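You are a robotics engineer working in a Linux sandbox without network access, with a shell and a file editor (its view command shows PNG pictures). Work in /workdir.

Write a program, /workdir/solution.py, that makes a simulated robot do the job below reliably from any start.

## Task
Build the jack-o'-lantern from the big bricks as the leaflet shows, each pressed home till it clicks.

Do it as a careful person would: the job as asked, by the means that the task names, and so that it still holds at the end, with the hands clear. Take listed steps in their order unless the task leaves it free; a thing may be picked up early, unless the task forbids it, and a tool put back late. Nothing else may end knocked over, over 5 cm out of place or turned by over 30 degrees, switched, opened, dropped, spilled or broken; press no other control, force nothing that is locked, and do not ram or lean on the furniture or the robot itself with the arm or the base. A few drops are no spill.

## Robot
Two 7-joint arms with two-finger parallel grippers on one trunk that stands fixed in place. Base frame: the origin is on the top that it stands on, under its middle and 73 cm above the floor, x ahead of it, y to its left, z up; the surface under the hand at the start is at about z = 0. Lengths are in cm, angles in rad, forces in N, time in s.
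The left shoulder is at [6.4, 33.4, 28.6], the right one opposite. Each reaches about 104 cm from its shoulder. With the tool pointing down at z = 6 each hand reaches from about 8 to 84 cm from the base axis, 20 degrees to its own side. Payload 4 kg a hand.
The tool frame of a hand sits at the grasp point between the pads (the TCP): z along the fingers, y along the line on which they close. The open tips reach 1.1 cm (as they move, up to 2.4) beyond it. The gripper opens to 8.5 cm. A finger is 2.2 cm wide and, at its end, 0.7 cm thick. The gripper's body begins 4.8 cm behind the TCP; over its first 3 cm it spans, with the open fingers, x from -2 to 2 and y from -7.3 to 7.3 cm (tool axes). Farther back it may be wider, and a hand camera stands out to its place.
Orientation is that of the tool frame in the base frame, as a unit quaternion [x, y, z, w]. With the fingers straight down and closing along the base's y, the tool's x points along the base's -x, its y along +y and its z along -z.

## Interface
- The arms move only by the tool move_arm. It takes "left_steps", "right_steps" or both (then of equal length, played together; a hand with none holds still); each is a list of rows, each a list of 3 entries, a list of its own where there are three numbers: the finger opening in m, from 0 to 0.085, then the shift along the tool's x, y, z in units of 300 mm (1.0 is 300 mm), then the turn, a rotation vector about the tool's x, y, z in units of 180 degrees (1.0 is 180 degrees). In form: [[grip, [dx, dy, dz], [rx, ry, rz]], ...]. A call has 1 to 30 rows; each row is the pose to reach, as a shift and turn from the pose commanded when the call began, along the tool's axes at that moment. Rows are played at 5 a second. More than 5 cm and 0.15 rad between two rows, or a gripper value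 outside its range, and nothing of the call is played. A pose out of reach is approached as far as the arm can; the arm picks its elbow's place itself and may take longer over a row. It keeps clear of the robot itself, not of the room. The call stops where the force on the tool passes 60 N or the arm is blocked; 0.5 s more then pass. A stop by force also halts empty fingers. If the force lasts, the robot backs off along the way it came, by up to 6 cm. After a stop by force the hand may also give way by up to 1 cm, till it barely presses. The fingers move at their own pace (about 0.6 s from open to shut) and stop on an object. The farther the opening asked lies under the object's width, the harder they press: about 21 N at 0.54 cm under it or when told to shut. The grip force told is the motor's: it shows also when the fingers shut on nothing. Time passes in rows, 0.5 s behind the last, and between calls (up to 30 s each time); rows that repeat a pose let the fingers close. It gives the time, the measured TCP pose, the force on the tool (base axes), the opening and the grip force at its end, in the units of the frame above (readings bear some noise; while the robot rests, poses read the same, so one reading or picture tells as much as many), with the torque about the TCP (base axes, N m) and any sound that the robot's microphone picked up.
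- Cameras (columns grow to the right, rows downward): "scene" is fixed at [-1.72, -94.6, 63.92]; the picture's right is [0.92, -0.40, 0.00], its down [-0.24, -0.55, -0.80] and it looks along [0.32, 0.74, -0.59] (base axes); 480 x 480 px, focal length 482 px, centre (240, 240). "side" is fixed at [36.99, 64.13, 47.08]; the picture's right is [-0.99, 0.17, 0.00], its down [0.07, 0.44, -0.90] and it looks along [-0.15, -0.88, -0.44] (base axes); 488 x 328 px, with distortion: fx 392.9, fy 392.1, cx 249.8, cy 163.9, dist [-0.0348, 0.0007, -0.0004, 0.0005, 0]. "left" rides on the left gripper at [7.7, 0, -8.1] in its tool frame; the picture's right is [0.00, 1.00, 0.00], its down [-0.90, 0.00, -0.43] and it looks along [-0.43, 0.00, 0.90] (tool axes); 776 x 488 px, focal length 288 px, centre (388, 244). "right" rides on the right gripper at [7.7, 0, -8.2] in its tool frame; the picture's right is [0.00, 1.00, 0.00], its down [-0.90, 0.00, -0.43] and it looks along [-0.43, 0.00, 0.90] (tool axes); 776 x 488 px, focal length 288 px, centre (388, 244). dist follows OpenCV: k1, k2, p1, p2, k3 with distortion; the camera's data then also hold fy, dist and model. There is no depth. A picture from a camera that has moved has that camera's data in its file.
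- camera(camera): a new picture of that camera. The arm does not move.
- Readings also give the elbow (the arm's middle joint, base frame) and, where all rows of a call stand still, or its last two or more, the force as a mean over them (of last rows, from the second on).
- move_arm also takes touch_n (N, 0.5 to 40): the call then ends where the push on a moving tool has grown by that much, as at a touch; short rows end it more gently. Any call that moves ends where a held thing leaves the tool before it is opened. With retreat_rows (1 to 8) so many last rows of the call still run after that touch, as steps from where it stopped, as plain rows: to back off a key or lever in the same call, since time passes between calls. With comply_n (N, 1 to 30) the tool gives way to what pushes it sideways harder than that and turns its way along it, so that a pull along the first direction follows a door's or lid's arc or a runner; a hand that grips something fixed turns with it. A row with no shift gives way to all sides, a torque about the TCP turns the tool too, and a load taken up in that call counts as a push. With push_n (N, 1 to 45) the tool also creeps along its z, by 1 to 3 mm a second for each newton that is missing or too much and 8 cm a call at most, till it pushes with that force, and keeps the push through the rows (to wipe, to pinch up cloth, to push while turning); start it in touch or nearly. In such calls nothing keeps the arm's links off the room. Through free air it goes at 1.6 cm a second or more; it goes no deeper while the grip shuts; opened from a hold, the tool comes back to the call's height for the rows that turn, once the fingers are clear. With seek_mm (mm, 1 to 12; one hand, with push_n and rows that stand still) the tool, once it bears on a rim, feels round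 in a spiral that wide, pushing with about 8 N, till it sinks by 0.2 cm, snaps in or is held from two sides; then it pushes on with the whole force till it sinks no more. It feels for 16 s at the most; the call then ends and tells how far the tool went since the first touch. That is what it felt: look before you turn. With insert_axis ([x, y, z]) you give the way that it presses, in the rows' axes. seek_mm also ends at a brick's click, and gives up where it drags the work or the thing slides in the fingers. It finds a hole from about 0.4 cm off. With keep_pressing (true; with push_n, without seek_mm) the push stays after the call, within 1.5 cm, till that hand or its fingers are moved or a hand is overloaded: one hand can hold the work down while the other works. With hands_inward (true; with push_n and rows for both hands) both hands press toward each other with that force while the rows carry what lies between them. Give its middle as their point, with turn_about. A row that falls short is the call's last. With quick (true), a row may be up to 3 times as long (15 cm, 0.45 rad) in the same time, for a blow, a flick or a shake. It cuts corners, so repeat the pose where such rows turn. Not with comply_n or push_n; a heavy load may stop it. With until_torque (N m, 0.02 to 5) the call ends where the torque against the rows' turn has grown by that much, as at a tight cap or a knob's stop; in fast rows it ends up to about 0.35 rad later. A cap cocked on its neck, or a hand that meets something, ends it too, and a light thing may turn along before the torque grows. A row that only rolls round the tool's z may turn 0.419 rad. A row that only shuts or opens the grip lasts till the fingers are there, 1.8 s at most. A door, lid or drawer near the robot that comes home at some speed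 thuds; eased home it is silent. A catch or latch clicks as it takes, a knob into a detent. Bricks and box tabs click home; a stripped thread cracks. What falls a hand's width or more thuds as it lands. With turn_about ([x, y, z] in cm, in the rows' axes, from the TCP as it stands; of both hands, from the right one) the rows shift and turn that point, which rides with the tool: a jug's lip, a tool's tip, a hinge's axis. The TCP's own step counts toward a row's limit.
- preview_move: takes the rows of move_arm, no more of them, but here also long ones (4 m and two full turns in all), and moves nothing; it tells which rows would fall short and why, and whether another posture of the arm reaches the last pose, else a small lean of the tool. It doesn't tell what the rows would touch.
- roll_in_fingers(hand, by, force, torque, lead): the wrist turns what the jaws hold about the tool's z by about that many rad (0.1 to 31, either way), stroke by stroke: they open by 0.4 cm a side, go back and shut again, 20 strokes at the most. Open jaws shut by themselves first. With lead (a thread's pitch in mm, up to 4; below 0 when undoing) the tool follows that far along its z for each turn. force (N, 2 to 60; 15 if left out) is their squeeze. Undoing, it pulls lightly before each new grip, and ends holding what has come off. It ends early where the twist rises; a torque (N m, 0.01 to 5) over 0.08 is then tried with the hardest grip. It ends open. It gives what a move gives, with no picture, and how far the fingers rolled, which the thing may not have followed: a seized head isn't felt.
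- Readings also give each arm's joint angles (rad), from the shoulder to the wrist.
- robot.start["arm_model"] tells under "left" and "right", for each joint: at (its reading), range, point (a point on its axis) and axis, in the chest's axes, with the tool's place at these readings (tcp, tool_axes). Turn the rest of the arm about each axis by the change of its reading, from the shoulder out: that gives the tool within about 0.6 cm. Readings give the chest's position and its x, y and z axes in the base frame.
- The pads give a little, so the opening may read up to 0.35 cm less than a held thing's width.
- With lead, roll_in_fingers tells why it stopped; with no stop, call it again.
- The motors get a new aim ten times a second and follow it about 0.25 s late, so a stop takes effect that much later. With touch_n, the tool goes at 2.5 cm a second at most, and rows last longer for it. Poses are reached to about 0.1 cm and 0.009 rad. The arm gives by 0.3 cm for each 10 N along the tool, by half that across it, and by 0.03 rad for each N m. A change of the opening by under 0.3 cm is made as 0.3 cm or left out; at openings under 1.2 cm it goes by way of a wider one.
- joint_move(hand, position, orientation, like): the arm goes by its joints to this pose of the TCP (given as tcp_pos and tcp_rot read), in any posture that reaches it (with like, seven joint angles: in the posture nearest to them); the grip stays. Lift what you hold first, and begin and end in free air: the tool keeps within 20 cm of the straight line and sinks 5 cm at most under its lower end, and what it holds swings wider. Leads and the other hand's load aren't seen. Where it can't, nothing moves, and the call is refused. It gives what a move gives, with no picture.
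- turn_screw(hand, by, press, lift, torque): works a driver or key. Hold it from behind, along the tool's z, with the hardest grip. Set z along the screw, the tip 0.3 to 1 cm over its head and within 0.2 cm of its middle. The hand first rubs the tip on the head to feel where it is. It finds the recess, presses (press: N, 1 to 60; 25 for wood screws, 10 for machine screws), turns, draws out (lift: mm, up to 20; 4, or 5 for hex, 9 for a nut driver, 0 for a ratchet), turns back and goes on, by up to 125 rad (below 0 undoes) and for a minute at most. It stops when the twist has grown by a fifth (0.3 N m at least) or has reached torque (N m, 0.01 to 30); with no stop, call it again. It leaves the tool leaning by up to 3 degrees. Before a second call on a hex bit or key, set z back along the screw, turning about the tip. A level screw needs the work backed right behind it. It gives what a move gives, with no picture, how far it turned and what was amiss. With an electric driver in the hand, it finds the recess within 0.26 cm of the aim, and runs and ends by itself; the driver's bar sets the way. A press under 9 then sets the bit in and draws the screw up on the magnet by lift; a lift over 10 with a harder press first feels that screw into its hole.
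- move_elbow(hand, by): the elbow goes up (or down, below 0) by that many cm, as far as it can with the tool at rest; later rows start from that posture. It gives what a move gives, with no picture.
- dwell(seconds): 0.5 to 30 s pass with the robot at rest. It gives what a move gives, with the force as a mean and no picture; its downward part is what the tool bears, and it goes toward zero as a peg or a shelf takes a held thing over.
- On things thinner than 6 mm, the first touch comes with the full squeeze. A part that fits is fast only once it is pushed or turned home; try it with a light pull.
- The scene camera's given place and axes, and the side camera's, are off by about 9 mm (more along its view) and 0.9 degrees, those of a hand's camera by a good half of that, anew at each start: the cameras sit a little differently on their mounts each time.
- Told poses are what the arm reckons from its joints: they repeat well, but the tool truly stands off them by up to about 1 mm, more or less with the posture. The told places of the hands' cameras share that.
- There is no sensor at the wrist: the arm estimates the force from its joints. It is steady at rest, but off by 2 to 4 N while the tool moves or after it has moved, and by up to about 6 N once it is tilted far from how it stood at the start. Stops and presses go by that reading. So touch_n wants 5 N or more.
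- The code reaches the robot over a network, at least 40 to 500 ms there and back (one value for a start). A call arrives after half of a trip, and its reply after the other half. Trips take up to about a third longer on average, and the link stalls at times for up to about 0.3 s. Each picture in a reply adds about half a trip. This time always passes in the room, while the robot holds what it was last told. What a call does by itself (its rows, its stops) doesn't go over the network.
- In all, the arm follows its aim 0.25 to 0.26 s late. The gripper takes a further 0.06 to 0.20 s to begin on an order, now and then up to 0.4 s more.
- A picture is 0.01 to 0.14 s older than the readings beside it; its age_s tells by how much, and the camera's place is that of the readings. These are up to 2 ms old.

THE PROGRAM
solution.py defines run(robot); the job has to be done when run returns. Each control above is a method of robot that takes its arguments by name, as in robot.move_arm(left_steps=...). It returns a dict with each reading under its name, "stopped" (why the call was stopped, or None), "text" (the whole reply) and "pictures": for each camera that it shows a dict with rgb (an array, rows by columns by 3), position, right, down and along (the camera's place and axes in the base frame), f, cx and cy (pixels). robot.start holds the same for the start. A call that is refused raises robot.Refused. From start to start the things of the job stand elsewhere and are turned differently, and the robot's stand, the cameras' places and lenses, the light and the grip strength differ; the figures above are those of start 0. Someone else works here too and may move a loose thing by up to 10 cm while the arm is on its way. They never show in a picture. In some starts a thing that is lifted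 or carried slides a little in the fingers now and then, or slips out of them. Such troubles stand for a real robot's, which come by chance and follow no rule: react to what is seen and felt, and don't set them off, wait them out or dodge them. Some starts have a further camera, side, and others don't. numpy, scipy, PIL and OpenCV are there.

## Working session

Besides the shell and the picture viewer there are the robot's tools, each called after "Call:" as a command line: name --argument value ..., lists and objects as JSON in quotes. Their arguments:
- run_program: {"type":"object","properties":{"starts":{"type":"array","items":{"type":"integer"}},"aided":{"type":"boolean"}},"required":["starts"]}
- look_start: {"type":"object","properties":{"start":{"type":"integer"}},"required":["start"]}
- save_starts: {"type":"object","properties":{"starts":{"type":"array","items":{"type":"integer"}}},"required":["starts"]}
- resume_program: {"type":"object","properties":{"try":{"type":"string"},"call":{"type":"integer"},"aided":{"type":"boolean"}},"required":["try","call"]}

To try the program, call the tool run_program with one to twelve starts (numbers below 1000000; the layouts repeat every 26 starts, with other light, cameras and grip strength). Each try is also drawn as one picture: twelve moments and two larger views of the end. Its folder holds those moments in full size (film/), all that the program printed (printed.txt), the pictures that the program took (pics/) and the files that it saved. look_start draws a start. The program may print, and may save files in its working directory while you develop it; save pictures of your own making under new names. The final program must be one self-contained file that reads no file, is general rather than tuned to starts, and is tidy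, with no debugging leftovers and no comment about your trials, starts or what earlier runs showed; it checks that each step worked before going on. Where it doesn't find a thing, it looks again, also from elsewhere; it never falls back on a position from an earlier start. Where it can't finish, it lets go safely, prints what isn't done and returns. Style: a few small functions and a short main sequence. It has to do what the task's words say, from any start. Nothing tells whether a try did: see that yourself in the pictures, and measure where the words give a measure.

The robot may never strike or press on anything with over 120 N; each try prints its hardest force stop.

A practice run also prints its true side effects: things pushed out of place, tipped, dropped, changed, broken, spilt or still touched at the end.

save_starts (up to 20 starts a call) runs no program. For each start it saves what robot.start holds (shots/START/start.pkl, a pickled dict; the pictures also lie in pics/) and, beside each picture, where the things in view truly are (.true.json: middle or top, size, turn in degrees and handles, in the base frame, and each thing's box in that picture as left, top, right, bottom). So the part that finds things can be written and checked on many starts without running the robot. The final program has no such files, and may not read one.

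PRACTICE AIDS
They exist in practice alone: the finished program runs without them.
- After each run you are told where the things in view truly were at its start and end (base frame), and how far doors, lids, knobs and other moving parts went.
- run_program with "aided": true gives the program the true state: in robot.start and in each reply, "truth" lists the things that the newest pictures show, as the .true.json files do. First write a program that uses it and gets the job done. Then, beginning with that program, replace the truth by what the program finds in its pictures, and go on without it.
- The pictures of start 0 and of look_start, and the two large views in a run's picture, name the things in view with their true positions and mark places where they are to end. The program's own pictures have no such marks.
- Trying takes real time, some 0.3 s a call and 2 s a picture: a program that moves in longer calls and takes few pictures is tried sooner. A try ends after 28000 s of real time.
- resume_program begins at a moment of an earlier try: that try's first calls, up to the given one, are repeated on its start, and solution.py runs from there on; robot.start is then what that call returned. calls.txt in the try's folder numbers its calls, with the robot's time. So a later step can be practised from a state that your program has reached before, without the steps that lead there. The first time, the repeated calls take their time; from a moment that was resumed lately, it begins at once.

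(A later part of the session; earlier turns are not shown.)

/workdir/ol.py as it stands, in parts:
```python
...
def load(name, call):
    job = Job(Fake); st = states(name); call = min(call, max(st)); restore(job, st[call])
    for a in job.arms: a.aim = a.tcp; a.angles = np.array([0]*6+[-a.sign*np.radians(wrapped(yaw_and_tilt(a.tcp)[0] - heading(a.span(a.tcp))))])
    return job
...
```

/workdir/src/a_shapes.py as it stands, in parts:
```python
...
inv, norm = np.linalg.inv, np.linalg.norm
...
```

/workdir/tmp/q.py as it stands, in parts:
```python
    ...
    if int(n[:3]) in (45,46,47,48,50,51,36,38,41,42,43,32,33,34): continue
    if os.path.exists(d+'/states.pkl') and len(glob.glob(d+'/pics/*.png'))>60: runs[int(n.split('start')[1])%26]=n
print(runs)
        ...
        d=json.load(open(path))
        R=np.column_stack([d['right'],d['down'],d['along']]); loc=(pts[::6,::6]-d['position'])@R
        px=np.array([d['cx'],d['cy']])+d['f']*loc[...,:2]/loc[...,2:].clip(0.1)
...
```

Call:
run_program --starts '[2600,2601,2602,2604,2605,2606,2607]'

```text
start 2600: the program ran to its end; ended at 913 s after 515 calls; force stops 0; side effects: none; picture: runs/053_start2600/film.png
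truly, at the start (base frame, cm): green base plate middle [31.0, -23.6, 1.4], turned -89.0 degrees; orange two-by-three brick middle [41.5, -49.2, 2.1], turned -165.0 degrees; orange two-by-three brick middle [20.0, -48.6, 2.1], turned 137.0 degrees; orange two-by-two brick middle [19.7, -54.7, 2.1], turned 11.0 degrees; black two-by-four brick middle [45.1, -3.3, 2.1], turned -41.0 degrees; orange two-by-two brick middle [44.9, -37.0, 2.1], turned -45.0 degrees; orange two-by-three brick middle [21.1, -16.5, 2.1], turned 133.0 degrees; yellow two-by-two brick middle [46.7, -30.7, 2.1], turned -16.0 degrees; orange two-by-three brick middle [27.0, -50.7, 2.1], turned 167.0 degrees; orange one-by-two brick middle [30.3, 5.8, 2.1], turned 6.0 degrees; black two-by-two brick middle [32.9, -6.4, 2.1], turned 58.0 degrees; orange two-by-two brick middle [47.6, -51.3, 2.1], turned 120.0 degrees; black two-by-two brick middle [23.6, -1.3, 2.1], turned 69.0 degrees; orange one-by-two brick middle [18.2, -1.6, 2.1], turned 46.0 degrees; orange two-by-two sloped brick middle [20.7, -8.8, 2.1], turned 180.0 degrees; orange two-by-four brick middle [46.3, 13.2, 2.1], turned 81.0 degrees
truly, at the end (base frame, cm): green base plate middle [31.1, -23.9, 1.4], turned -88.0 degrees; orange two-by-three brick middle [31.2, -26.3, 2.7], turned 92.0 degrees; orange two-by-three brick middle [31.3, -27.9, 6.6], turned 92.0 degrees; orange two-by-two brick middle [31.2, -23.9, 8.5], turned 2.0 degrees; black two-by-four brick middle [31.1, -23.9, 4.6], turned -88.0 degrees; orange two-by-two brick middle [31.3, -28.7, 4.6], turned -88.0 degrees; orange two-by-three brick middle [31.1, -21.5, 2.7], turned 92.0 degrees; yellow two-by-two brick middle [31.2, -23.9, 6.6], turned 2.0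 degrees; orange two-by-three brick middle [31.0, -19.9, 6.6], turned 92.0 degrees; orange one-by-two brick middle [31.0, -18.3, 8.5], turned 2.0 degrees; black two-by-two brick middle [31.1, -20.7, 8.5], turned 2.0 degrees; orange two-by-two brick middle [31.0, -19.1, 4.6], turned 92.0 degrees; black two-by-two brick middle [31.3, -27.1, 8.5], turned 2.0 degrees; orange one-by-two brick middle [31.3, -29.5, 8.5], turned 2.0 degrees; orange two-by-two sloped brick middle [31.0, -19.1, 10.4], turned 92.0 degrees; orange two-by-four brick middle [31.2, -23.9, 10.4], turned 92.0 degrees
Done: all parts are pressed home on their seats.

start 2601: the program ran to its end; ended at 929 s after 495 calls; force stops 0; side effects: none; picture: runs/053_start2601/film.png
truly, at the start (base frame, cm): green base plate middle [31.0, -23.6, 1.4], turned -89.0 degrees; orange two-by-three brick middle [28.6, -46.8, 2.1], turned -117.0 degrees; orange two-by-three brick middle [34.0, -60.2, 2.1], turned -163.0 degrees; orange two-by-two brick middle [19.9, -51.5, 2.1], turned -179.0 degrees; black two-by-four brick middle [42.2, -23.6, 2.1], turned 131.0 degrees; orange two-by-two brick middle [46.0, -40.1, 2.1], turned 163.0 degrees; orange two-by-three brick middle [30.1, -6.0, 2.1], turned 29.0 degrees; yellow two-by-two brick middle [40.2, -16.6, 2.1], turned -114.0 degrees; orange two-by-three brick middle [47.4, -53.2, 2.1], turned 102.0 degrees; orange one-by-two brick middle [32.9, 5.9, 2.1], turned 103.0 degrees; black two-by-two brick middle [21.1, -17.9, 2.1], turned -6.0 degrees; orange two-by-two brick middle [25.4, -63.6, 2.1], turned 91.0 degrees; black two-by-two brick middle [42.0, 3.9, 2.1], turned -92.0 degrees; orange one-by-two brick middle [27.0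, 1.8, 2.1], turned -9.0 degrees; orange two-by-two sloped brick middle [21.2, 5.4, 2.1], turned 143.0 degrees; orange two-by-four brick middle [19.3, -5.5, 2.1], turned 123.0 degrees
truly, at the end (base frame, cm): green base plate middle [30.9, -23.5, 1.4], turned -88.0 degrees; orange two-by-three brick middle [31.1, -27.5, 6.6], turned -88.0 degrees; orange two-by-three brick middle [30.8, -19.5, 6.6], turned -88.0 degrees; orange two-by-two brick middle [31.0, -23.5, 8.5], turned -178.0 degrees; black two-by-four brick middle [30.9, -23.5, 4.6], turned 92.0 degrees; orange two-by-two brick middle [30.7, -18.7, 4.6], turned 3.0 degrees; orange two-by-three brick middle [30.8, -21.1, 2.7], turned -88.0 degrees; yellow two-by-two brick middle [30.9, -23.5, 6.6], turned -177.0 degrees; orange two-by-three brick middle [31.0, -25.9, 2.7], turned 92.0 degrees; orange one-by-two brick middle [31.2, -29.1, 8.5], turned -178.0 degrees; black two-by-two brick middle [31.1, -26.7, 8.5], turned -88.0 degrees; orange two-by-two brick middle [31.1, -28.3, 4.6], turned -177.0 degrees; black two-by-two brick middle [30.8, -20.3, 8.5], turned 92.0 degrees; orange one-by-two brick middle [30.7, -17.9, 8.5], turned 2.0 degrees; orange two-by-two sloped brick middle [30.8, -18.7, 10.4], turned 92.0 degrees; orange two-by-four brick middle [31.0, -23.5, 10.4], turned 92.0 degrees
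Looking again, as the brown tile is no longer where it was.
Done: all parts are pressed home on their seats.

start 2602: the program ran to its end; ended at 1169 s after 576 calls; force stops 0; side effects: none; picture: runs/053_start2602/film.png
truly, at the start (base frame, cm): green base plate middle [24.8, 3.7, 1.4], turned -152.0 degrees; orange two-by-three brick middle [42.8, -29.2, 2.1], turned 119.0 degrees; orange two-by-three brick middle [34.0, -22.7, 2.1], turned 138.0 degrees; orange two-by-two brick middle [33.0, -32.1, 2.1], turned 82.0 degrees; black two-by-four brick middle [40.9, 24.5, 2.1], turned -3.0 degrees; orange two-by-two brick middle [46.7, -7.5, 2.1], turned -132.0 degrees; orange two-by-three brick middle [39.7, 50.4, 2.1], turned -25.0 degrees; yellow two-by-two brick middle [37.5, 18.2, 2.1], turned -25.0 degrees; orange two-by-three brick middle [24.5, -17.6, 2.1], turned -164.0 degrees; orange one-by-two brick middle [18.2, 22.2, 2.1], turned 3.0 degrees; black two-by-two brick middle [28.2, 37.9, 2.1], turned -133.0 degrees; orange two-by-two brick middle [22.7, -31.6, 2.1], turned -62.0 degrees; black two-by-two brick middle [19.6, 16.2, 2.1], turned 53.0 degrees; orange one-by-two brick middle [30.2, 48.9, 2.1], turned -170.0 degrees; orange two-by-two sloped brick middle [40.5, 43.6, 2.1], turned 170.0 degrees; orange two-by-four brick middle [23.5, 48.1, 2.1], turned -12.0 degrees
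truly, at the end (base frame, cm): green base plate middle [28.9, 3.5, 1.4], turned -154.0 degrees; orange two-by-three brick middle [32.5, 5.2, 6.6], turned -154.0 degrees; orange two-by-three brick middle [26.7, 2.4, 2.7], turned 26.0 degrees; orange two-by-two brick middle [28.9, 3.5, 8.5], turned -154.0 degrees; black two-by-four brick middle [28.9, 3.5, 4.6], turned -154.0 degrees; orange two-by-two brick middle [33.2, 5.6, 4.6], turned -154.0 degrees; orange two-by-three brick middle [25.3, 1.7, 6.6], turned -154.0 degrees; yellow two-by-two brick middle [28.9, 3.5, 6.6], turned -64.0 degrees; orange two-by-three brick middle [31.1, 4.5, 2.7], turned -154.0 degrees; orange one-by-two brick middle [33.9, 5.9, 8.5], turned -64.0 degrees; black two-by-two brick middle [26.0, 2.1, 8.5], turned -154.0 degrees; orange two-by-two brick middle [24.6, 1.4, 4.6], turned -154.0 degrees; black two-by-two brick middle [31.8, 4.9, 8.5], turned 26.0 degrees; orange one-by-two brick middle [23.9, 1.0, 8.5], turned -64.0 degrees; orange two-by-two sloped brick middle [33.2, 5.6, 10.4], turned 26.0 degrees; orange two-by-four brick middle [28.9, 3.5, 10.4], turned -154.0 degrees
Looking again, as the left hand did not get through: stopped in row 3 (left hand): the held thing left the tool.
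Looking again, as the orange 2x3 is no longer where it was.
Looking again, as the brown tile has slid in the fingers.
Done: all parts are pressed home on their seats.

start 2604: the program ran to its end; ended at 1008 s after 515 calls; force stops 0; side effects: none; picture: runs/053_start2604/film.png
truly, at the start (base frame, cm): green base plate middle [22.7, 10.8, 1.4], turned -4.0 degrees; orange two-by-three brick middle [40.5, -20.5, 2.1], turned -79.0 degrees; orange two-by-three brick middle [18.2, -8.4, 2.1], turned -16.0 degrees; orange two-by-two brick middle [24.5, -23.6, 2.1], turned 24.0 degrees; black two-by-four brick middle [39.8, 20.4, 2.1], turned 121.0 degrees; orange two-by-two brick middle [42.3, 7.7, 2.1], turned 92.0 degrees; orange two-by-three brick middle [19.0, 40.6, 2.1], turned 154.0 degrees; yellow two-by-two brick middle [48.8, 16.7, 2.1], turned -177.0 degrees; orange two-by-three brick middle [34.5, -21.3, 2.1], turned -171.0 degrees; orange one-by-two brick middle [20.7, 32.5, 2.1], turned -135.0 degrees; black two-by-two brick middle [16.8, 22.5, 1.7], turned -3.0 degrees; orange two-by-two brick middle [32.2, -4.6, 2.1], turned 159.0 degrees; black two-by-two brick middle [44.9, 50.3, 2.1], turned -172.0 degrees; orange one-by-two brick middle [27.6, 62.1, 2.1], turned -69.0 degrees; orange two-by-two sloped brick middle [25.2, 38.3, 2.1], turned 81.0 degrees; orange two-by-four brick middle [33.5, 45.3, 2.1], turned -73.0 degrees
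truly, at the end (base frame, cm): green base plate middle [29.1, 10.9, 1.4], turned -2.0 degrees; orange two-by-three brick middle [25.1, 11.1, 6.6], turned -2.0 degrees; orange two-by-three brick middle [26.7, 11.0, 2.7], turned 178.0 degrees; orange two-by-two brick middle [29.1, 10.9, 8.5], turned -2.0 degrees; black two-by-four brick middle [29.1, 10.9, 4.6], turned 178.0 degrees; orange two-by-two brick middle [24.3, 11.1, 4.6], turned -92.0 degrees; orange two-by-three brick middle [33.1, 10.8, 6.6], turned 178.0 degrees; yellow two-by-two brick middle [29.1, 10.9, 6.6], turned -2.0 degrees; orange two-by-three brick middle [31.5, 10.9, 2.7], turned -2.0 degrees; orange one-by-two brick middle [23.5, 11.1, 8.5], turned 88.0 degrees; black two-by-two brick middle [32.3, 10.8, 8.5], turned 178.0 degrees; orange two-by-two brick middle [33.9, 10.8, 4.6], turned -92.0 degrees; black two-by-two brick middle [25.9, 11.0, 8.5], turned 178.0 degrees; orange one-by-two brick middle [34.7, 10.8, 8.5], turned -92.0 degrees; orange two-by-two sloped brick middle [33.9, 10.8, 10.4], turned -2.0 degrees; orange two-by-four brick middle [29.1, 10.9, 10.4], turned -2.0 degrees
Done: all parts are pressed home on their seats.

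start 2605: the program ran to its end; ended at 1163 s after 570 calls; force stops 0; side effects: none; picture: runs/053_start2605/film.png
truly, at the start (base frame, cm): green base plate middle [29.0, -26.3, 1.4], turned -177.0 degrees; orange two-by-three brick middle [23.8, -63.5, 2.1], turned 7.0 degrees; orange two-by-three brick middle [16.3, -52.7, 1.8], turned -152.0 degrees; orange two-by-two brick middle [39.8, -65.9, 2.1], turned -74.0 degrees; black two-by-four brick middle [45.6, -26.5, 2.1], turned 140.0 degrees; orange two-by-two brick middle [36.6, -34.7, 2.1], turned -97.0 degrees; orange two-by-three brick middle [32.8, 5.3, 2.1], turned -37.0 degrees; yellow two-by-two brick middle [44.6, -33.3, 2.1], turned 15.0 degrees; orange two-by-three brick middle [45.4, -57.1, 2.1], turned -11.0 degrees; orange one-by-two brick middle [31.9, -16.1, 2.1], turned 30.0 degrees; black two-by-two brick middle [22.5, 1.2, 2.1], turned -154.0 degrees; orange two-by-two brick middle [24.0, -49.4, 2.1], turned -49.0 degrees; black two-by-two brick middle [16.3, 14.0, 1.7], turned 90.0 degrees; orange one-by-two brick middle [41.6, 8.2, 2.1], turned -84.0 degrees; orange two-by-two sloped brick middle [16.2, -18.9, 1.7], turned 138.0 degrees; orange two-by-four brick middle [31.7, 14.8, 2.1], turned 25.0 degrees
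truly, at the end (base frame, cm): green base plate middle [29.4, -26.9, 1.4], turned -177.0 degrees; orange two-by-three brick middle [25.4, -27.1, 6.6], turned -177.0 degrees; orange two-by-three brick middle [27.0, -27.0, 2.7], turned 3.0 degrees; orange two-by-two brick middle [34.2, -26.6, 4.6], turned -87.0 degrees; black two-by-four brick middle [29.4, -26.9, 4.6], turned 3.0 degrees; orange two-by-two brick middle [24.6, -27.1, 4.6], turned 93.0 degrees; orange two-by-three brick middle [31.8, -26.7, 2.7], turned -177.0 degrees; yellow two-by-two brick middle [29.4, -26.9, 6.6], turned 93.0 degrees; orange two-by-three brick middle [33.4, -26.6, 6.6], turned 3.0 degrees; orange one-by-two brick middle [23.8, -27.2, 8.5], turned 93.0 degrees; black two-by-two brick middle [32.6, -26.7, 8.5], turned -177.0 degrees; orange two-by-two brick middle [29.4, -26.9, 8.5], turned 3.0 degrees; black two-by-two brick middle [26.2, -27.1, 8.5], turned -87.0 degrees; orange one-by-two brick middle [35.0, -26.5, 8.5], turned -87.0 degrees; orange two-by-two sloped brick middle [24.6, -27.2, 10.4], turned -177.0 degrees; orange two-by-four brick middle [29.4, -26.9, 10.4], turned 3.0 degrees
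Looking again, as the jaws did not close on the part.
Looking again, as the hand does not hold the orange 2x2 as planned.
Done: all parts are pressed home on their seats.

start 2606: the program ran to its end; ended at 1372 s after 587 calls; force stops 0; side effects: none; picture: runs/053_start2606/film.png
truly, at the start (base frame, cm): green base plate middle [24.5, 4.8, 1.4], turned -159.0 degrees; orange two-by-three brick middle [35.4, -9.5, 2.1], turned 88.0 degrees; orange two-by-three brick middle [26.4, -27.8, 2.1], turned -10.0 degrees; orange two-by-two brick middle [18.1, -26.8, 2.1], turned 116.0 degrees; black two-by-four brick middle [40.5, 26.9, 2.1], turned 33.0 degrees; orange two-by-two brick middle [46.9, -4.8, 2.1], turned -91.0 degrees; orange two-by-three brick middle [20.1, 47.9, 2.1], turned -58.0 degrees; yellow two-by-two brick middle [43.7, 5.3, 2.1], turned -50.0 degrees; orange two-by-three brick middle [16.6, -17.1, 1.7], turned 112.0 degrees; orange one-by-two brick middle [16.7, 16.2, 1.7], turned 159.0 degrees; black two-by-two brick middle [36.9, 18.4, 2.1], turned -57.0 degrees; orange two-by-two brick middle [33.4, -19.9, 2.1], turned -63.0 degrees; black two-by-two brick middle [43.9, 36.9, 2.1], turned -74.0 degrees; orange one-by-two brick middle [34.9, 33.0, 2.1], turned 96.0 degrees; orange two-by-two sloped brick middle [23.3, 38.7, 2.1], turned 114.0 degrees; orange two-by-four brick middle [38.4, 51.6, 2.1], turned 106.0 degrees
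truly, at the end (base frame, cm): green base plate middle [28.0, 5.0, 1.4], turned -157.0 degrees; orange two-by-three brick middle [25.8, 4.1, 2.7], turned 23.0 degrees; orange two-by-three brick middle [30.2, 5.9, 2.7], turned -157.0 degrees; orange two-by-two brick middle [23.6, 3.1, 4.6], turned 113.0 degrees; black two-by-four brick middle [28.0, 5.0, 4.6], turned 23.0 degrees; orange two-by-two brick middle [28.0, 5.0, 8.5], turned -157.0 degrees; orange two-by-three brick middle [24.3, 3.4, 6.6], turned 23.0 degrees; yellow two-by-two brick middle [28.0, 5.0, 6.6], turned -67.0 degrees; orange two-by-three brick middle [31.7, 6.5, 6.6], turned 23.0 degrees; orange one-by-two brick middle [33.2, 7.1, 8.5], turned -67.0 degrees; black two-by-two brick middle [31.0, 6.2, 8.5], turned -67.0 degrees; orange two-by-two brick middle [32.4, 6.8, 4.6], turned 113.0 degrees; black two-by-two brick middle [25.1, 3.7, 8.5], turned 23.0 degrees; orange one-by-two brick middle [22.9, 2.8, 8.5], turned -67.0 degrees; orange two-by-two sloped brick middle [23.6, 3.1, 10.4], turned -157.0 degrees; orange two-by-four brick middle [28.0, 5.0, 10.4], turned 23.0 degrees
Looking again, as the black 2x2 is no longer where it was.
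Looking again, as the structure is not where it was.
Done: all parts are pressed home on their seats.

start 2607: the program ran to its end; ended at 1178 s after 561 calls; force stops 0; side effects: none; picture: runs/053_start2607/film.png
truly, at the start (base frame, cm): green base plate middle [24.9, -2.7, 1.4], turned 92.0 degrees; orange two-by-three brick middle [42.3, -33.7, 2.1], turned 41.0 degrees; orange two-by-three brick middle [36.1, -29.1, 2.1], turned -82.0 degrees; orange two-by-two brick middle [29.9, -29.0, 2.1], turned -13.0 degrees; black two-by-four brick middle [44.8, 11.0, 2.1], turned 56.0 degrees; orange two-by-two brick middle [38.6, -16.4, 2.1], turned -9.0 degrees; orange two-by-three brick middle [49.2, 27.2, 2.1], turned -56.0 degrees; yellow two-by-two brick middle [43.8, -9.3, 2.1], turned -27.0 degrees; orange two-by-three brick middle [24.1, -41.3, 2.1], turned -172.0 degrees; orange one-by-two brick middle [38.2, 40.9, 2.1], turned -124.0 degrees; black two-by-two brick middle [33.8, 1.7, 2.1], turned 45.0 degrees; orange two-by-two brick middle [34.5, -4.5, 2.1], turned 127.0 degrees; black two-by-two brick middle [26.7, 34.6, 2.1], turned -100.0 degrees; orange one-by-two brick middle [38.1, 25.9, 2.1], turned 23.0 degrees; orange two-by-two sloped brick middle [34.1, 7.9, 2.1], turned -16.0 degrees; orange two-by-four brick middle [18.2, 14.5, 2.1], turned 143.0 degrees
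truly, at the end (base frame, cm): green base plate middle [25.2, -3.0, 1.4], turned 92.0 degrees; orange two-by-three brick middle [25.3, -5.4, 2.7], turned 92.0 degrees; orange two-by-three brick middle [25.0, 1.0, 6.6], turned -88.0 degrees; orange two-by-two brick middle [25.2, -3.0, 8.5], turned -88.0 degrees; black two-by-four brick middle [25.2, -3.0, 4.6], turned 92.0 degrees; orange two-by-two brick middle [25.4, -7.8, 4.6], turned 2.0 degrees; orange two-by-three brick middle [25.1, -0.6, 2.7], turned 92.0 degrees; yellow two-by-two brick middle [25.2, -3.0, 6.6], turned 2.0 degrees; orange two-by-three brick middle [25.3, -7.0, 6.6], turned -88.0 degrees; orange one-by-two brick middle [25.4, -8.6, 8.5], turned -178.0 degrees; black two-by-two brick middle [25.0, 0.2, 8.5], turned 92.0 degrees; orange two-by-two brick middle [25.0, 1.8, 4.6], turned -178.0 degrees; black two-by-two brick middle [25.3, -6.2, 8.5], turned 2.0 degrees; orange one-by-two brick middle [24.9, 2.6, 8.5], turned 2.0 degrees; orange two-by-two sloped brick middle [25.0, 1.8, 10.4], turned 93.0 degrees; orange two-by-four brick middle [25.2, -3.0, 10.4], turned -88.0 degrees
Looking again, as the orange 2x3 has slid in the fingers.
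Looking again, as the right hand did not get through: stopped in row 3 (right hand): the held thing left the tool.
Done: all parts are pressed home on their seats.
```

```bash
cd /workdir
cat > endv.py <<'EOF'
# endv.py RUN x,y x,y ...  (plate positions in the order of sorted start dirs)
import sys, glob, os, json, cv2, numpy as np
from PIL import Image
rows=[]
for d, xy in zip(sorted(glob.glob(f'/workdir/runs/{sys.argv[1]}_start*')), sys.argv[2:]):
    pics = sorted((p for p in glob.glob(d+'/pics/*.png')), key=lambda p:int(os.path.basename(p).split('_')[0]))[-3:]
    P=np.array([*map(float,xy.split(',')),8.0]); ims=[]
    for p in pics:
        c=json.load(open(p[:-4]+'.json')); im=np.array(Image.open(p).convert('RGB'))
        R=np.column_stack([c['right'],c['down'],c['along']])
        eye=np.array(c['position']); z=(P-eye)/np.linalg.norm(P-eye); x=np.cross(z,[0,0,1]); x/=np.linalg.norm(x); y=np.cross(z,x)
        s=9.5/np.linalg.norm(P-eye); u,v=np.meshgrid(np.linspace(-s,s,210),np.linspace(-s,s,210))
        loc=(z+u[...,None]*x+v[...,None]*y)@R
        px=(np.array([c['cx'],c['cy']])+c['f']*loc[...,:2]/loc[...,2:]).astype(np.float32)
        o=cv2.remap(im,px,None,cv2.INTER_CUBIC); o=(255*(np.clip(o/np.percentile(o,99),0,1))**0.75).astype(np.uint8)
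        cv2.putText(o,d.split('start')[1],(2,14),0,0.5,(255,0,255),2); ims.append(o)
    rows.append(np.hstack(ims))
if len(rows)%2: rows.append(0*rows[0])
Image.fromarray(np.vstack([np.hstack(rows[i:i+2]) for i in range(0,len(rows),2)])).save('/workdir/tmp/end.png')
EOF
python endv.py 053 31.1,-23.9 30.9,-23.5 28.9,3.5 29.1,10.9 29.4,-26.9 28,5 25.2,-3
```

```text
(no output)
```

View /workdir/tmp/end.png

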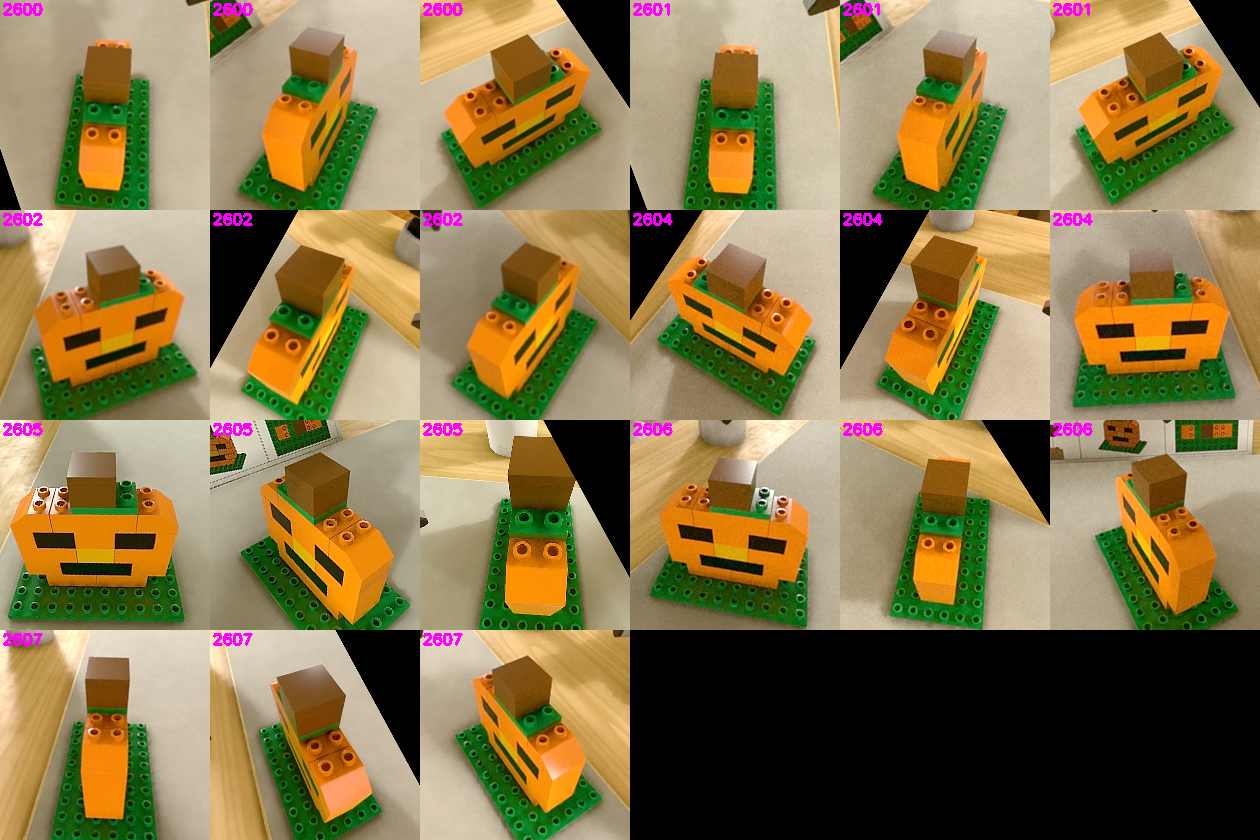

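Call:
run_program --starts '[2609,2610,2611,2612,2615,2617,2618]'

```text
start 2609: the program ran to its end; ended at 955 s after 488 calls; force stops 0; side effects: none; picture: runs/054_start2609/film.png
truly, at the start (base frame, cm): green base plate middle [30.3, -9.9, 1.4], turned 176.0 degrees; orange two-by-three brick middle [16.5, -33.9, 1.8], turned -53.0 degrees; orange two-by-three brick middle [19.7, 3.8, 2.1], turned 89.0 degrees; orange two-by-two brick middle [25.2, -27.5, 2.1], turned -19.0 degrees; black two-by-four brick middle [42.9, 5.8, 2.1], turned 173.0 degrees; orange two-by-two brick middle [42.1, -0.9, 2.1], turned -67.0 degrees; orange two-by-three brick middle [38.5, 42.1, 2.1], turned -165.0 degrees; yellow two-by-two brick middle [46.7, 11.7, 2.1], turned 90.0 degrees; orange two-by-three brick middle [32.5, -45.2, 2.1], turned 63.0 degrees; orange one-by-two brick middle [29.2, 36.6, 2.1], turned 42.0 degrees; black two-by-two brick middle [47.4, 36.5, 2.1], turned -160.0 degrees; orange two-by-two brick middle [48.6, -29.1, 2.1], turned -102.0 degrees; black two-by-two brick middle [26.9, 8.1, 2.1], turned 148.0 degrees; orange one-by-two brick middle [33.4, 9.9, 2.1], turned -178.0 degrees; orange two-by-two sloped brick middle [20.6, 10.3, 2.1], turned 124.0 degrees; orange two-by-four brick middle [45.9, 27.4, 2.1], turned -164.0 degrees
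truly, at the end (base frame, cm): green base plate middle [30.4, -10.3, 1.4], turned 178.0 degrees; orange two-by-three brick middle [34.4, -10.4, 6.6], turned -2.0 degrees; orange two-by-three brick middle [28.0, -10.2, 2.7], turned 178.0 degrees; orange two-by-two brick middle [30.4, -10.3, 8.5], turned -2.0 degrees; black two-by-four brick middle [30.4, -10.3, 4.6], turned 178.0 degrees; orange two-by-two brick middle [25.6, -10.1, 4.6], turned 88.0 degrees; orange two-by-three brick middle [26.4, -10.1, 6.6], turned 178.0 degrees; yellow two-by-two brick middle [30.4, -10.3, 6.6], turned -2.0 degrees; orange two-by-three brick middle [32.8, -10.4, 2.7], turned -2.0 degrees; orange one-by-two brick middle [36.0, -10.5, 8.5], turned -92.0 degrees; black two-by-two brick middle [27.2, -10.2, 8.5], turned -2.0 degrees; orange two-by-two brick middle [35.2, -10.4, 4.6], turned -2.0 degrees; black two-by-two brick middle [33.6, -10.4, 8.5], turned 178.0 degrees; orange one-by-two brick middle [24.8, -10.1, 8.5], turned 88.0 degrees; orange two-by-two sloped brick middle [25.6, -10.1, 10.4], turned 178.0 degrees; orange two-by-four brick middle [30.4, -10.3, 10.4], turned 178.0 degrees
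Done: all parts are pressed home on their seats.

start 2610: the program ran to its end; ended at 927 s after 527 calls; force stops 0; side effects: none; picture: runs/054_start2610/film.png
truly, at the start (base frame, cm): green base plate middle [26.6, -5.6, 1.4], turned 79.0 degrees; orange two-by-three brick middle [17.1, -29.7, 2.1], turned 39.0 degrees; orange two-by-three brick middle [44.8, -31.7, 2.1], turned 153.0 degrees; orange two-by-two brick middle [45.9, -39.1, 2.1], turned 76.0 degrees; black two-by-four brick middle [44.9, 8.2, 2.1], turned 28.0 degrees; orange two-by-two brick middle [46.1, -9.7, 2.1], turned -87.0 degrees; orange two-by-three brick middle [19.1, 27.9, 2.1], turned -178.0 degrees; yellow two-by-two brick middle [41.8, 2.0, 2.1], turned -171.0 degrees; orange two-by-three brick middle [26.5, -46.1, 2.1], turned -82.0 degrees; orange one-by-two brick middle [32.1, 6.4, 2.1], turned 77.0 degrees; black two-by-two brick middle [42.5, 26.7, 2.1], turned 167.0 degrees; orange two-by-two brick middle [24.3, -26.0, 2.1], turned -147.0 degrees; black two-by-two brick middle [31.7, 38.5, 2.1], turned -115.0 degrees; orange one-by-two brick middle [23.2, 8.3, 2.1], turned 175.0 degrees; orange two-by-two sloped brick middle [16.9, 19.4, 2.1], turned 103.0 degrees; orange two-by-four brick middle [22.0, 39.3, 2.1], turned -116.0 degrees
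truly, at the end (base frame, cm): green base plate middle [26.6, -5.8, 1.4], turned 79.0 degrees; orange two-by-three brick middle [27.4, -1.9, 6.6], turned -101.0 degrees; orange two-by-three brick middle [27.1, -3.5, 2.7], turned -101.0 degrees; orange two-by-two brick middle [26.6, -5.8, 8.5], turned 79.0 degrees; black two-by-four brick middle [26.6, -5.8, 4.6], turned 79.0 degrees; orange two-by-two brick middle [25.7, -10.5, 4.6], turned -11.0 degrees; orange two-by-three brick middle [26.2, -8.2, 2.7], turned -101.0 degrees; yellow two-by-two brick middle [26.6, -5.8, 6.6], turned 169.0 degrees; orange two-by-three brick middle [25.9, -9.8, 6.6], turned 79.0 degrees; orange one-by-two brick middle [27.7, -0.3, 8.5], turned -11.0 degrees; black two-by-two brick middle [27.3, -2.7, 8.5], turned -11.0 degrees; orange two-by-two brick middle [27.5, -1.1, 4.6], turned 169.0 degrees; black two-by-two brick middle [26.0, -9.0, 8.5], turned -101.0 degrees; orange one-by-two brick middle [25.6, -11.3, 8.5], turned 169.0 degrees; orange two-by-two sloped brick middle [25.7, -10.5, 10.4], turned -101.0 degrees; orange two-by-four brick middle [26.6, -5.8, 10.4], turned -101.0 degrees
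Done: all parts are pressed home on their seats.

start 2611: the program ran to its end; ended at 1033 s after 492 calls; force stops 0; side effects: none; picture: runs/054_start2611/film.png
truly, at the start (base frame, cm): green base plate middle [19.0, 3.0, 1.4], turned 7.0 degrees; orange two-by-three brick middle [37.8, -32.9, 2.1], turned 72.0 degrees; orange two-by-three brick middle [34.4, -24.9, 2.1], turned 179.0 degrees; orange two-by-two brick middle [19.5, -16.7, 2.1], turned 9.0 degrees; black two-by-four brick middle [47.9, 23.8, 2.1], turned -96.0 degrees; orange two-by-two brick middle [41.5, 3.4, 2.1], turned -147.0 degrees; orange two-by-three brick middle [18.1, 47.6, 2.1], turned -176.0 degrees; yellow two-by-two brick middle [47.3, 4.1, 2.1], turned -58.0 degrees; orange two-by-three brick middle [33.7, 13.4, 2.1], turned 155.0 degrees; orange one-by-two brick middle [36.8, 25.2, 2.1], turned -169.0 degrees; black two-by-two brick middle [48.8, 39.8, 2.1], turned 1.0 degrees; orange two-by-two brick middle [24.7, -27.4, 2.1], turned 91.0 degrees; black two-by-two brick middle [20.5, 13.9, 2.1], turned 104.0 degrees; orange one-by-two brick middle [49.2, 34.6, 2.1], turned 179.0 degrees; orange two-by-two sloped brick middle [34.1, 31.6, 2.1], turned 138.0 degrees; orange two-by-four brick middle [27.0, 34.6, 2.1], turned -137.0 degrees
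truly, at the end (base frame, cm): green base plate middle [29.0, 2.8, 1.4], turned 7.0 degrees; orange two-by-three brick middle [32.9, 3.3, 6.6], turned 8.0 degrees; orange two-by-three brick middle [31.3, 3.1, 2.7], turned 7.0 degrees; orange two-by-two brick middle [24.2, 2.1, 4.6], turned 8.0 degrees; black two-by-four brick middle [29.0, 2.8, 4.6], turned -173.0 degrees; orange two-by-two brick middle [33.7, 3.4, 4.6], turned -172.0 degrees; orange two-by-three brick middle [25.0, 2.2, 6.6], turned 7.0 degrees; yellow two-by-two brick middle [29.0, 2.8, 6.6], turned -83.0 degrees; orange two-by-three brick middle [26.6, 2.5, 2.7], turned 7.0 degrees; orange one-by-two brick middle [23.4, 2.0, 8.5], turned -83.0 degrees; black two-by-two brick middle [32.1, 3.2, 8.5], turned 98.0 degrees; orange two-by-two brick middle [29.0, 2.8, 8.5], turned 97.0 degrees; black two-by-two brick middle [25.8, 2.4, 8.5], turned 98.0 degrees; orange one-by-two brick middle [34.5, 3.5, 8.5], turned 98.0 degrees; orange two-by-two sloped brick middle [24.2, 2.1, 10.4], turned -172.0 degrees; orange two-by-four brick middle [29.0, 2.8, 10.4], turned 7.0 degrees
Done: all parts are pressed home on their seats.

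start 2612: the program ran to its end; ended at 1191 s after 568 calls; force stops 0; side effects: none; picture: runs/054_start2612/film.png
truly, at the start (base frame, cm): green base plate middle [23.7, 4.4, 1.4], turned 50.0 degrees; orange two-by-three brick middle [24.3, -16.0, 2.1], turned 10.0 degrees; orange two-by-three brick middle [29.9, -32.0, 2.1], turned 38.0 degrees; orange two-by-two brick middle [31.1, -17.3, 2.1], turned 128.0 degrees; black two-by-four brick middle [44.5, 16.7, 2.1], turned -95.0 degrees; orange two-by-two brick middle [45.7, 9.8, 2.1], turned -74.0 degrees; orange two-by-three brick middle [18.7, 29.0, 2.1], turned -21.0 degrees; yellow two-by-two brick middle [38.7, -4.6, 2.1], turned -105.0 degrees; orange two-by-three brick middle [16.5, -26.8, 1.9], turned 141.0 degrees; orange one-by-two brick middle [43.6, 32.7, 2.1], turned -104.0 degrees; black two-by-two brick middle [22.6, 36.8, 2.1], turned -159.0 degrees; orange two-by-two brick middle [25.7, -23.3, 2.1], turned 111.0 degrees; black two-by-two brick middle [41.1, 37.6, 2.1], turned -5.0 degrees; orange one-by-two brick middle [43.2, 44.6, 2.1], turned -97.0 degrees; orange two-by-two sloped brick middle [16.6, 46.8, 2.1], turned -80.0 degrees; orange two-by-four brick middle [23.6, 50.0, 2.1], turned 37.0 degrees
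truly, at the end (base frame, cm): green base plate middle [23.6, 4.5, 1.4], turned 50.0 degrees; orange two-by-three brick middle [25.2, 6.4, 2.7], turned -130.0 degrees; orange two-by-three brick middle [26.2, 7.6, 6.6], turned 50.0 degrees; orange two-by-two brick middle [20.5, 0.9, 4.6], turned 140.0 degrees; black two-by-four brick middle [23.6, 4.5, 4.6], turned -130.0 degrees; orange two-by-two brick middle [26.7, 8.2, 4.6], turned -130.0 degrees; orange two-by-three brick middle [22.0, 2.7, 2.7], turned 50.0 degrees; yellow two-by-two brick middle [23.6, 4.5, 6.6], turned -130.0 degrees; orange two-by-three brick middle [21.0, 1.5, 6.6], turned 50.0 degrees; orange one-by-two brick middle [27.2, 8.8, 8.5], turned -40.0 degrees; black two-by-two brick middle [21.5, 2.1, 8.5], turned -130.0 degrees; orange two-by-two brick middle [23.6, 4.5, 8.5], turned 140.0 degrees; black two-by-two brick middle [25.7, 7.0, 8.5], turned 140.0 degrees; orange one-by-two brick middle [20.0, 0.3, 8.5], turned 139.0 degrees; orange two-by-two sloped brick middle [20.5, 0.9, 10.4], turned -131.0 degrees; orange two-by-four brick middle [23.6, 4.5, 10.4], turned -130.0 degrees
Looking again, as the orange 2x2 has slid in the fingers.
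Looking again, as the black 2x2 has slid in the fingers.
Looking again, as the left hand did not get through: stopped in row 7 (left hand): the held thing left the tool.
Done: all parts are pressed home on their seats.

start 2615: the program ran to its end; ended at 1165 s after 592 calls; force stops 0; side effects: none; picture: runs/054_start2615/film.png
truly, at the start (base frame, cm): green base plate middle [21.5, -0.1, 1.4], turned -176.0 degrees; orange two-by-three brick middle [45.5, -19.1, 2.1], turned 40.0 degrees; orange two-by-three brick middle [18.2, -13.4, 2.1], turned -97.0 degrees; orange two-by-two brick middle [17.2, -21.8, 1.9], turned -43.0 degrees; black two-by-four brick middle [45.4, 11.5, 2.1], turned -64.0 degrees; orange two-by-two brick middle [44.9, -11.2, 2.1], turned -97.0 degrees; orange two-by-three brick middle [21.6, 51.4, 2.1], turned 20.0 degrees; yellow two-by-two brick middle [38.3, 4.6, 2.1], turned 127.0 degrees; orange two-by-three brick middle [19.0, -28.4, 2.1], turned -90.0 degrees; orange one-by-two brick middle [18.4, 16.3, 2.1], turned 172.0 degrees; black two-by-two brick middle [16.6, 22.2, 1.7], turned -139.0 degrees; orange two-by-two brick middle [37.4, -21.3, 2.1], turned 73.0 degrees; black two-by-two brick middle [36.2, 43.5, 2.1], turned -39.0 degrees; orange one-by-two brick middle [16.6, 35.0, 1.7], turned 177.0 degrees; orange two-by-two sloped brick middle [17.9, 39.8, 2.1], turned -160.0 degrees; orange two-by-four brick middle [49.1, 33.5, 2.1], turned 135.0 degrees
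truly, at the end (base frame, cm): green base plate middle [30.0, 0.2, 1.4], turned -175.0 degrees; orange two-by-three brick middle [27.6, 0.0, 2.7], turned 5.0 degrees; orange two-by-three brick middle [32.4, 0.4, 2.7], turned 5.0 degrees; orange two-by-two brick middle [30.0, 0.2, 8.5], turned -85.0 degrees; black two-by-four brick middle [30.0, 0.2, 4.6], turned 5.0 degrees; orange two-by-two brick middle [25.3, -0.2, 4.6], turned 95.0 degrees; orange two-by-three brick middle [34.0, 0.6, 6.6], turned 5.0 degrees; yellow two-by-two brick middle [30.0, 0.2, 6.6], turned -85.0 degrees; orange two-by-three brick middle [26.1, -0.1, 6.6], turned 5.0 degrees; orange one-by-two brick middle [24.5, -0.3, 8.5], turned 95.0 degrees; black two-by-two brick middle [33.2, 0.5, 8.5], turned -175.0 degrees; orange two-by-two brick middle [34.8, 0.6, 4.6], turned -175.0 degrees; black two-by-two brick middle [26.8, -0.1, 8.5], turned 5.0 degrees; orange one-by-two brick middle [35.6, 0.7, 8.5], turned 95.0 degrees; orange two-by-two sloped brick middle [34.8, 0.6, 10.4], turned 5.0 degrees; orange two-by-four brick middle [30.0, 0.2, 10.4], turned -175.0 degrees
Done: all parts are pressed home on their seats.

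start 2617: the program ran to its end; ended at 1080 s after 542 calls; force stops 0; side effects: none; picture: runs/054_start2617/film.png
truly, at the start (base frame, cm): green base plate middle [26.0, -8.6, 1.4], turned -89.0 degrees; orange two-by-three brick middle [34.8, -48.0, 2.1], turned -43.0 degrees; orange two-by-three brick middle [27.3, -25.7, 2.1], turned -137.0 degrees; orange two-by-two brick middle [15.3, -41.2, 2.1], turned 28.0 degrees; black two-by-four brick middle [40.4, 7.2, 2.1], turned -103.0 degrees; orange two-by-two brick middle [40.1, -16.0, 2.1], turned -116.0 degrees; orange two-by-three brick middle [31.3, 11.7, 2.1], turned 95.0 degrees; yellow two-by-two brick middle [34.3, -4.8, 2.1], turned 101.0 degrees; orange two-by-three brick middle [19.3, -28.8, 2.1], turned 86.0 degrees; orange one-by-two brick middle [41.4, 17.8, 2.1], turned 41.0 degrees; black two-by-two brick middle [35.8, 29.0, 2.1], turned -9.0 degrees; orange two-by-two brick middle [25.0, -37.4, 2.1], turned -77.0 degrees; black two-by-two brick middle [13.4, 7.2, 2.1], turned -134.0 degrees; orange one-by-two brick middle [31.3, 4.0, 2.1], turned 176.0 degrees; orange two-by-two sloped brick middle [19.2, 3.2, 2.1], turned -13.0 degrees; orange two-by-four brick middle [21.4, 13.6, 2.1], turned 140.0 degrees
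truly, at the end (base frame, cm): green base plate middle [26.2, -8.7, 1.4], turned -90.0 degrees; orange two-by-three brick middle [26.3, -12.8, 6.6], turned 90.0 degrees; orange two-by-three brick middle [26.2, -6.4, 2.7], turned 90.0 degrees; orange two-by-two brick middle [26.2, -8.8, 8.5], turned 0.0 degrees; black two-by-four brick middle [26.2, -8.8, 4.6], turned -90.0 degrees; orange two-by-two brick middle [26.2, -4.0, 4.6], turned -90.0 degrees; orange two-by-three brick middle [26.3, -11.2, 2.7], turned 90.0 degrees; yellow two-by-two brick middle [26.2, -8.8, 6.6], turned -180.0 degrees; orange two-by-three brick middle [26.2, -4.8, 6.6], turned 90.0 degrees; orange one-by-two brick middle [26.3, -14.4, 8.5], turned 0.0 degrees; black two-by-two brick middle [26.2, -5.5, 8.5], turned 0.0 degrees; orange two-by-two brick middle [26.3, -13.6, 4.6], turned -90.0 degrees; black two-by-two brick middle [26.3, -12.0, 8.5], turned -90.0 degrees; orange one-by-two brick middle [26.2, -3.1, 8.5], turned -180.0 degrees; orange two-by-two sloped brick middle [26.2, -3.9, 10.4], turned 90.0 degrees; orange two-by-four brick middle [26.2, -8.8, 10.4], turned 90.0 degrees
Done: all parts are pressed home on their seats.

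start 2618: the program ran to its end; ended at 901 s after 482 calls; force stops 0; side effects: none; picture: runs/054_start2618/film.png
truly, at the start (base frame, cm): green base plate middle [30.0, -22.8, 1.4], turned -89.0 degrees; orange two-by-three brick middle [23.9, -44.8, 2.1], turned -30.0 degrees; orange two-by-three brick middle [24.9, -60.4, 2.1], turned 141.0 degrees; orange two-by-two brick middle [31.5, -57.4, 2.1], turned -53.0 degrees; black two-by-four brick middle [40.9, -14.6, 2.1], turned 126.0 degrees; orange two-by-two brick middle [46.3, -32.3, 2.1], turned -122.0 degrees; orange two-by-three brick middle [16.4, 11.2, 1.8], turned -44.0 degrees; yellow two-by-two brick middle [46.4, -39.3, 2.1], turned 1.0 degrees; orange two-by-three brick middle [42.8, -57.8, 2.1], turned -88.0 degrees; orange one-by-two brick middle [21.1, 3.8, 2.1], turned 69.0 degrees; black two-by-two brick middle [27.5, 11.4, 2.1], turned 7.0 degrees; orange two-by-two brick middle [34.2, -63.3, 2.1], turned 99.0 degrees; black two-by-two brick middle [35.4, 5.5, 2.1], turned -40.0 degrees; orange one-by-two brick middle [30.3, -4.0, 2.1], turned 36.0 degrees; orange two-by-two sloped brick middle [34.1, 17.2, 2.1], turned -150.0 degrees; orange two-by-four brick middle [18.4, -5.7, 2.1], turned 52.0 degrees
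truly, at the end (base frame, cm): green base plate middle [29.9, -23.1, 1.4], turned -89.0 degrees; orange two-by-three brick middle [30.0, -27.1, 6.6], turned -89.0 degrees; orange two-by-three brick middle [29.9, -19.1, 6.6], turned 90.0 degrees; orange two-by-two brick middle [30.0, -23.1, 8.5], turned -90.0 degrees; black two-by-four brick middle [29.9, -23.1, 4.6], turned 91.0 degrees; orange two-by-two brick middle [30.0, -27.9, 4.6], turned -179.0 degrees; orange two-by-three brick middle [30.0, -25.5, 2.7], turned 91.0 degrees; yellow two-by-two brick middle [30.0, -23.1, 6.6], turned -180.0 degrees; orange two-by-three brick middle [29.9, -20.7, 2.7], turned -89.0 degrees; orange one-by-two brick middle [30.0, -28.7, 8.5], turned 1.0 degrees; black two-by-two brick middle [30.0, -26.3, 8.5], turned 1.0 degrees; orange two-by-two brick middle [29.9, -18.3, 4.6], turned 1.0 degrees; black two-by-two brick middle [29.9, -19.9, 8.5], turned -180.0 degrees; orange one-by-two brick middle [29.9, -17.5, 8.5], turned 1.0 degrees; orange two-by-two sloped brick middle [30.0, -27.9, 10.4], turned -89.0 degrees; orange two-by-four brick middle [30.0, -23.1, 10.4], turned 91.0 degrees
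Done: all parts are pressed home on their seats.
```

```bash
cd /workdir && md5sum solution.py keep/final_053.py
python endv.py 054 30.4,-10.3 26.6,-5.8 29,2.8 23.6,4.5 30,0.2 26.2,-8.7 29.9,-23.1
```

```text
cab3e0386071ce41baa4b0fe738de3ac  solution.py
cab3e0386071ce41baa4b0fe738de3ac  keep/final_053.py
```

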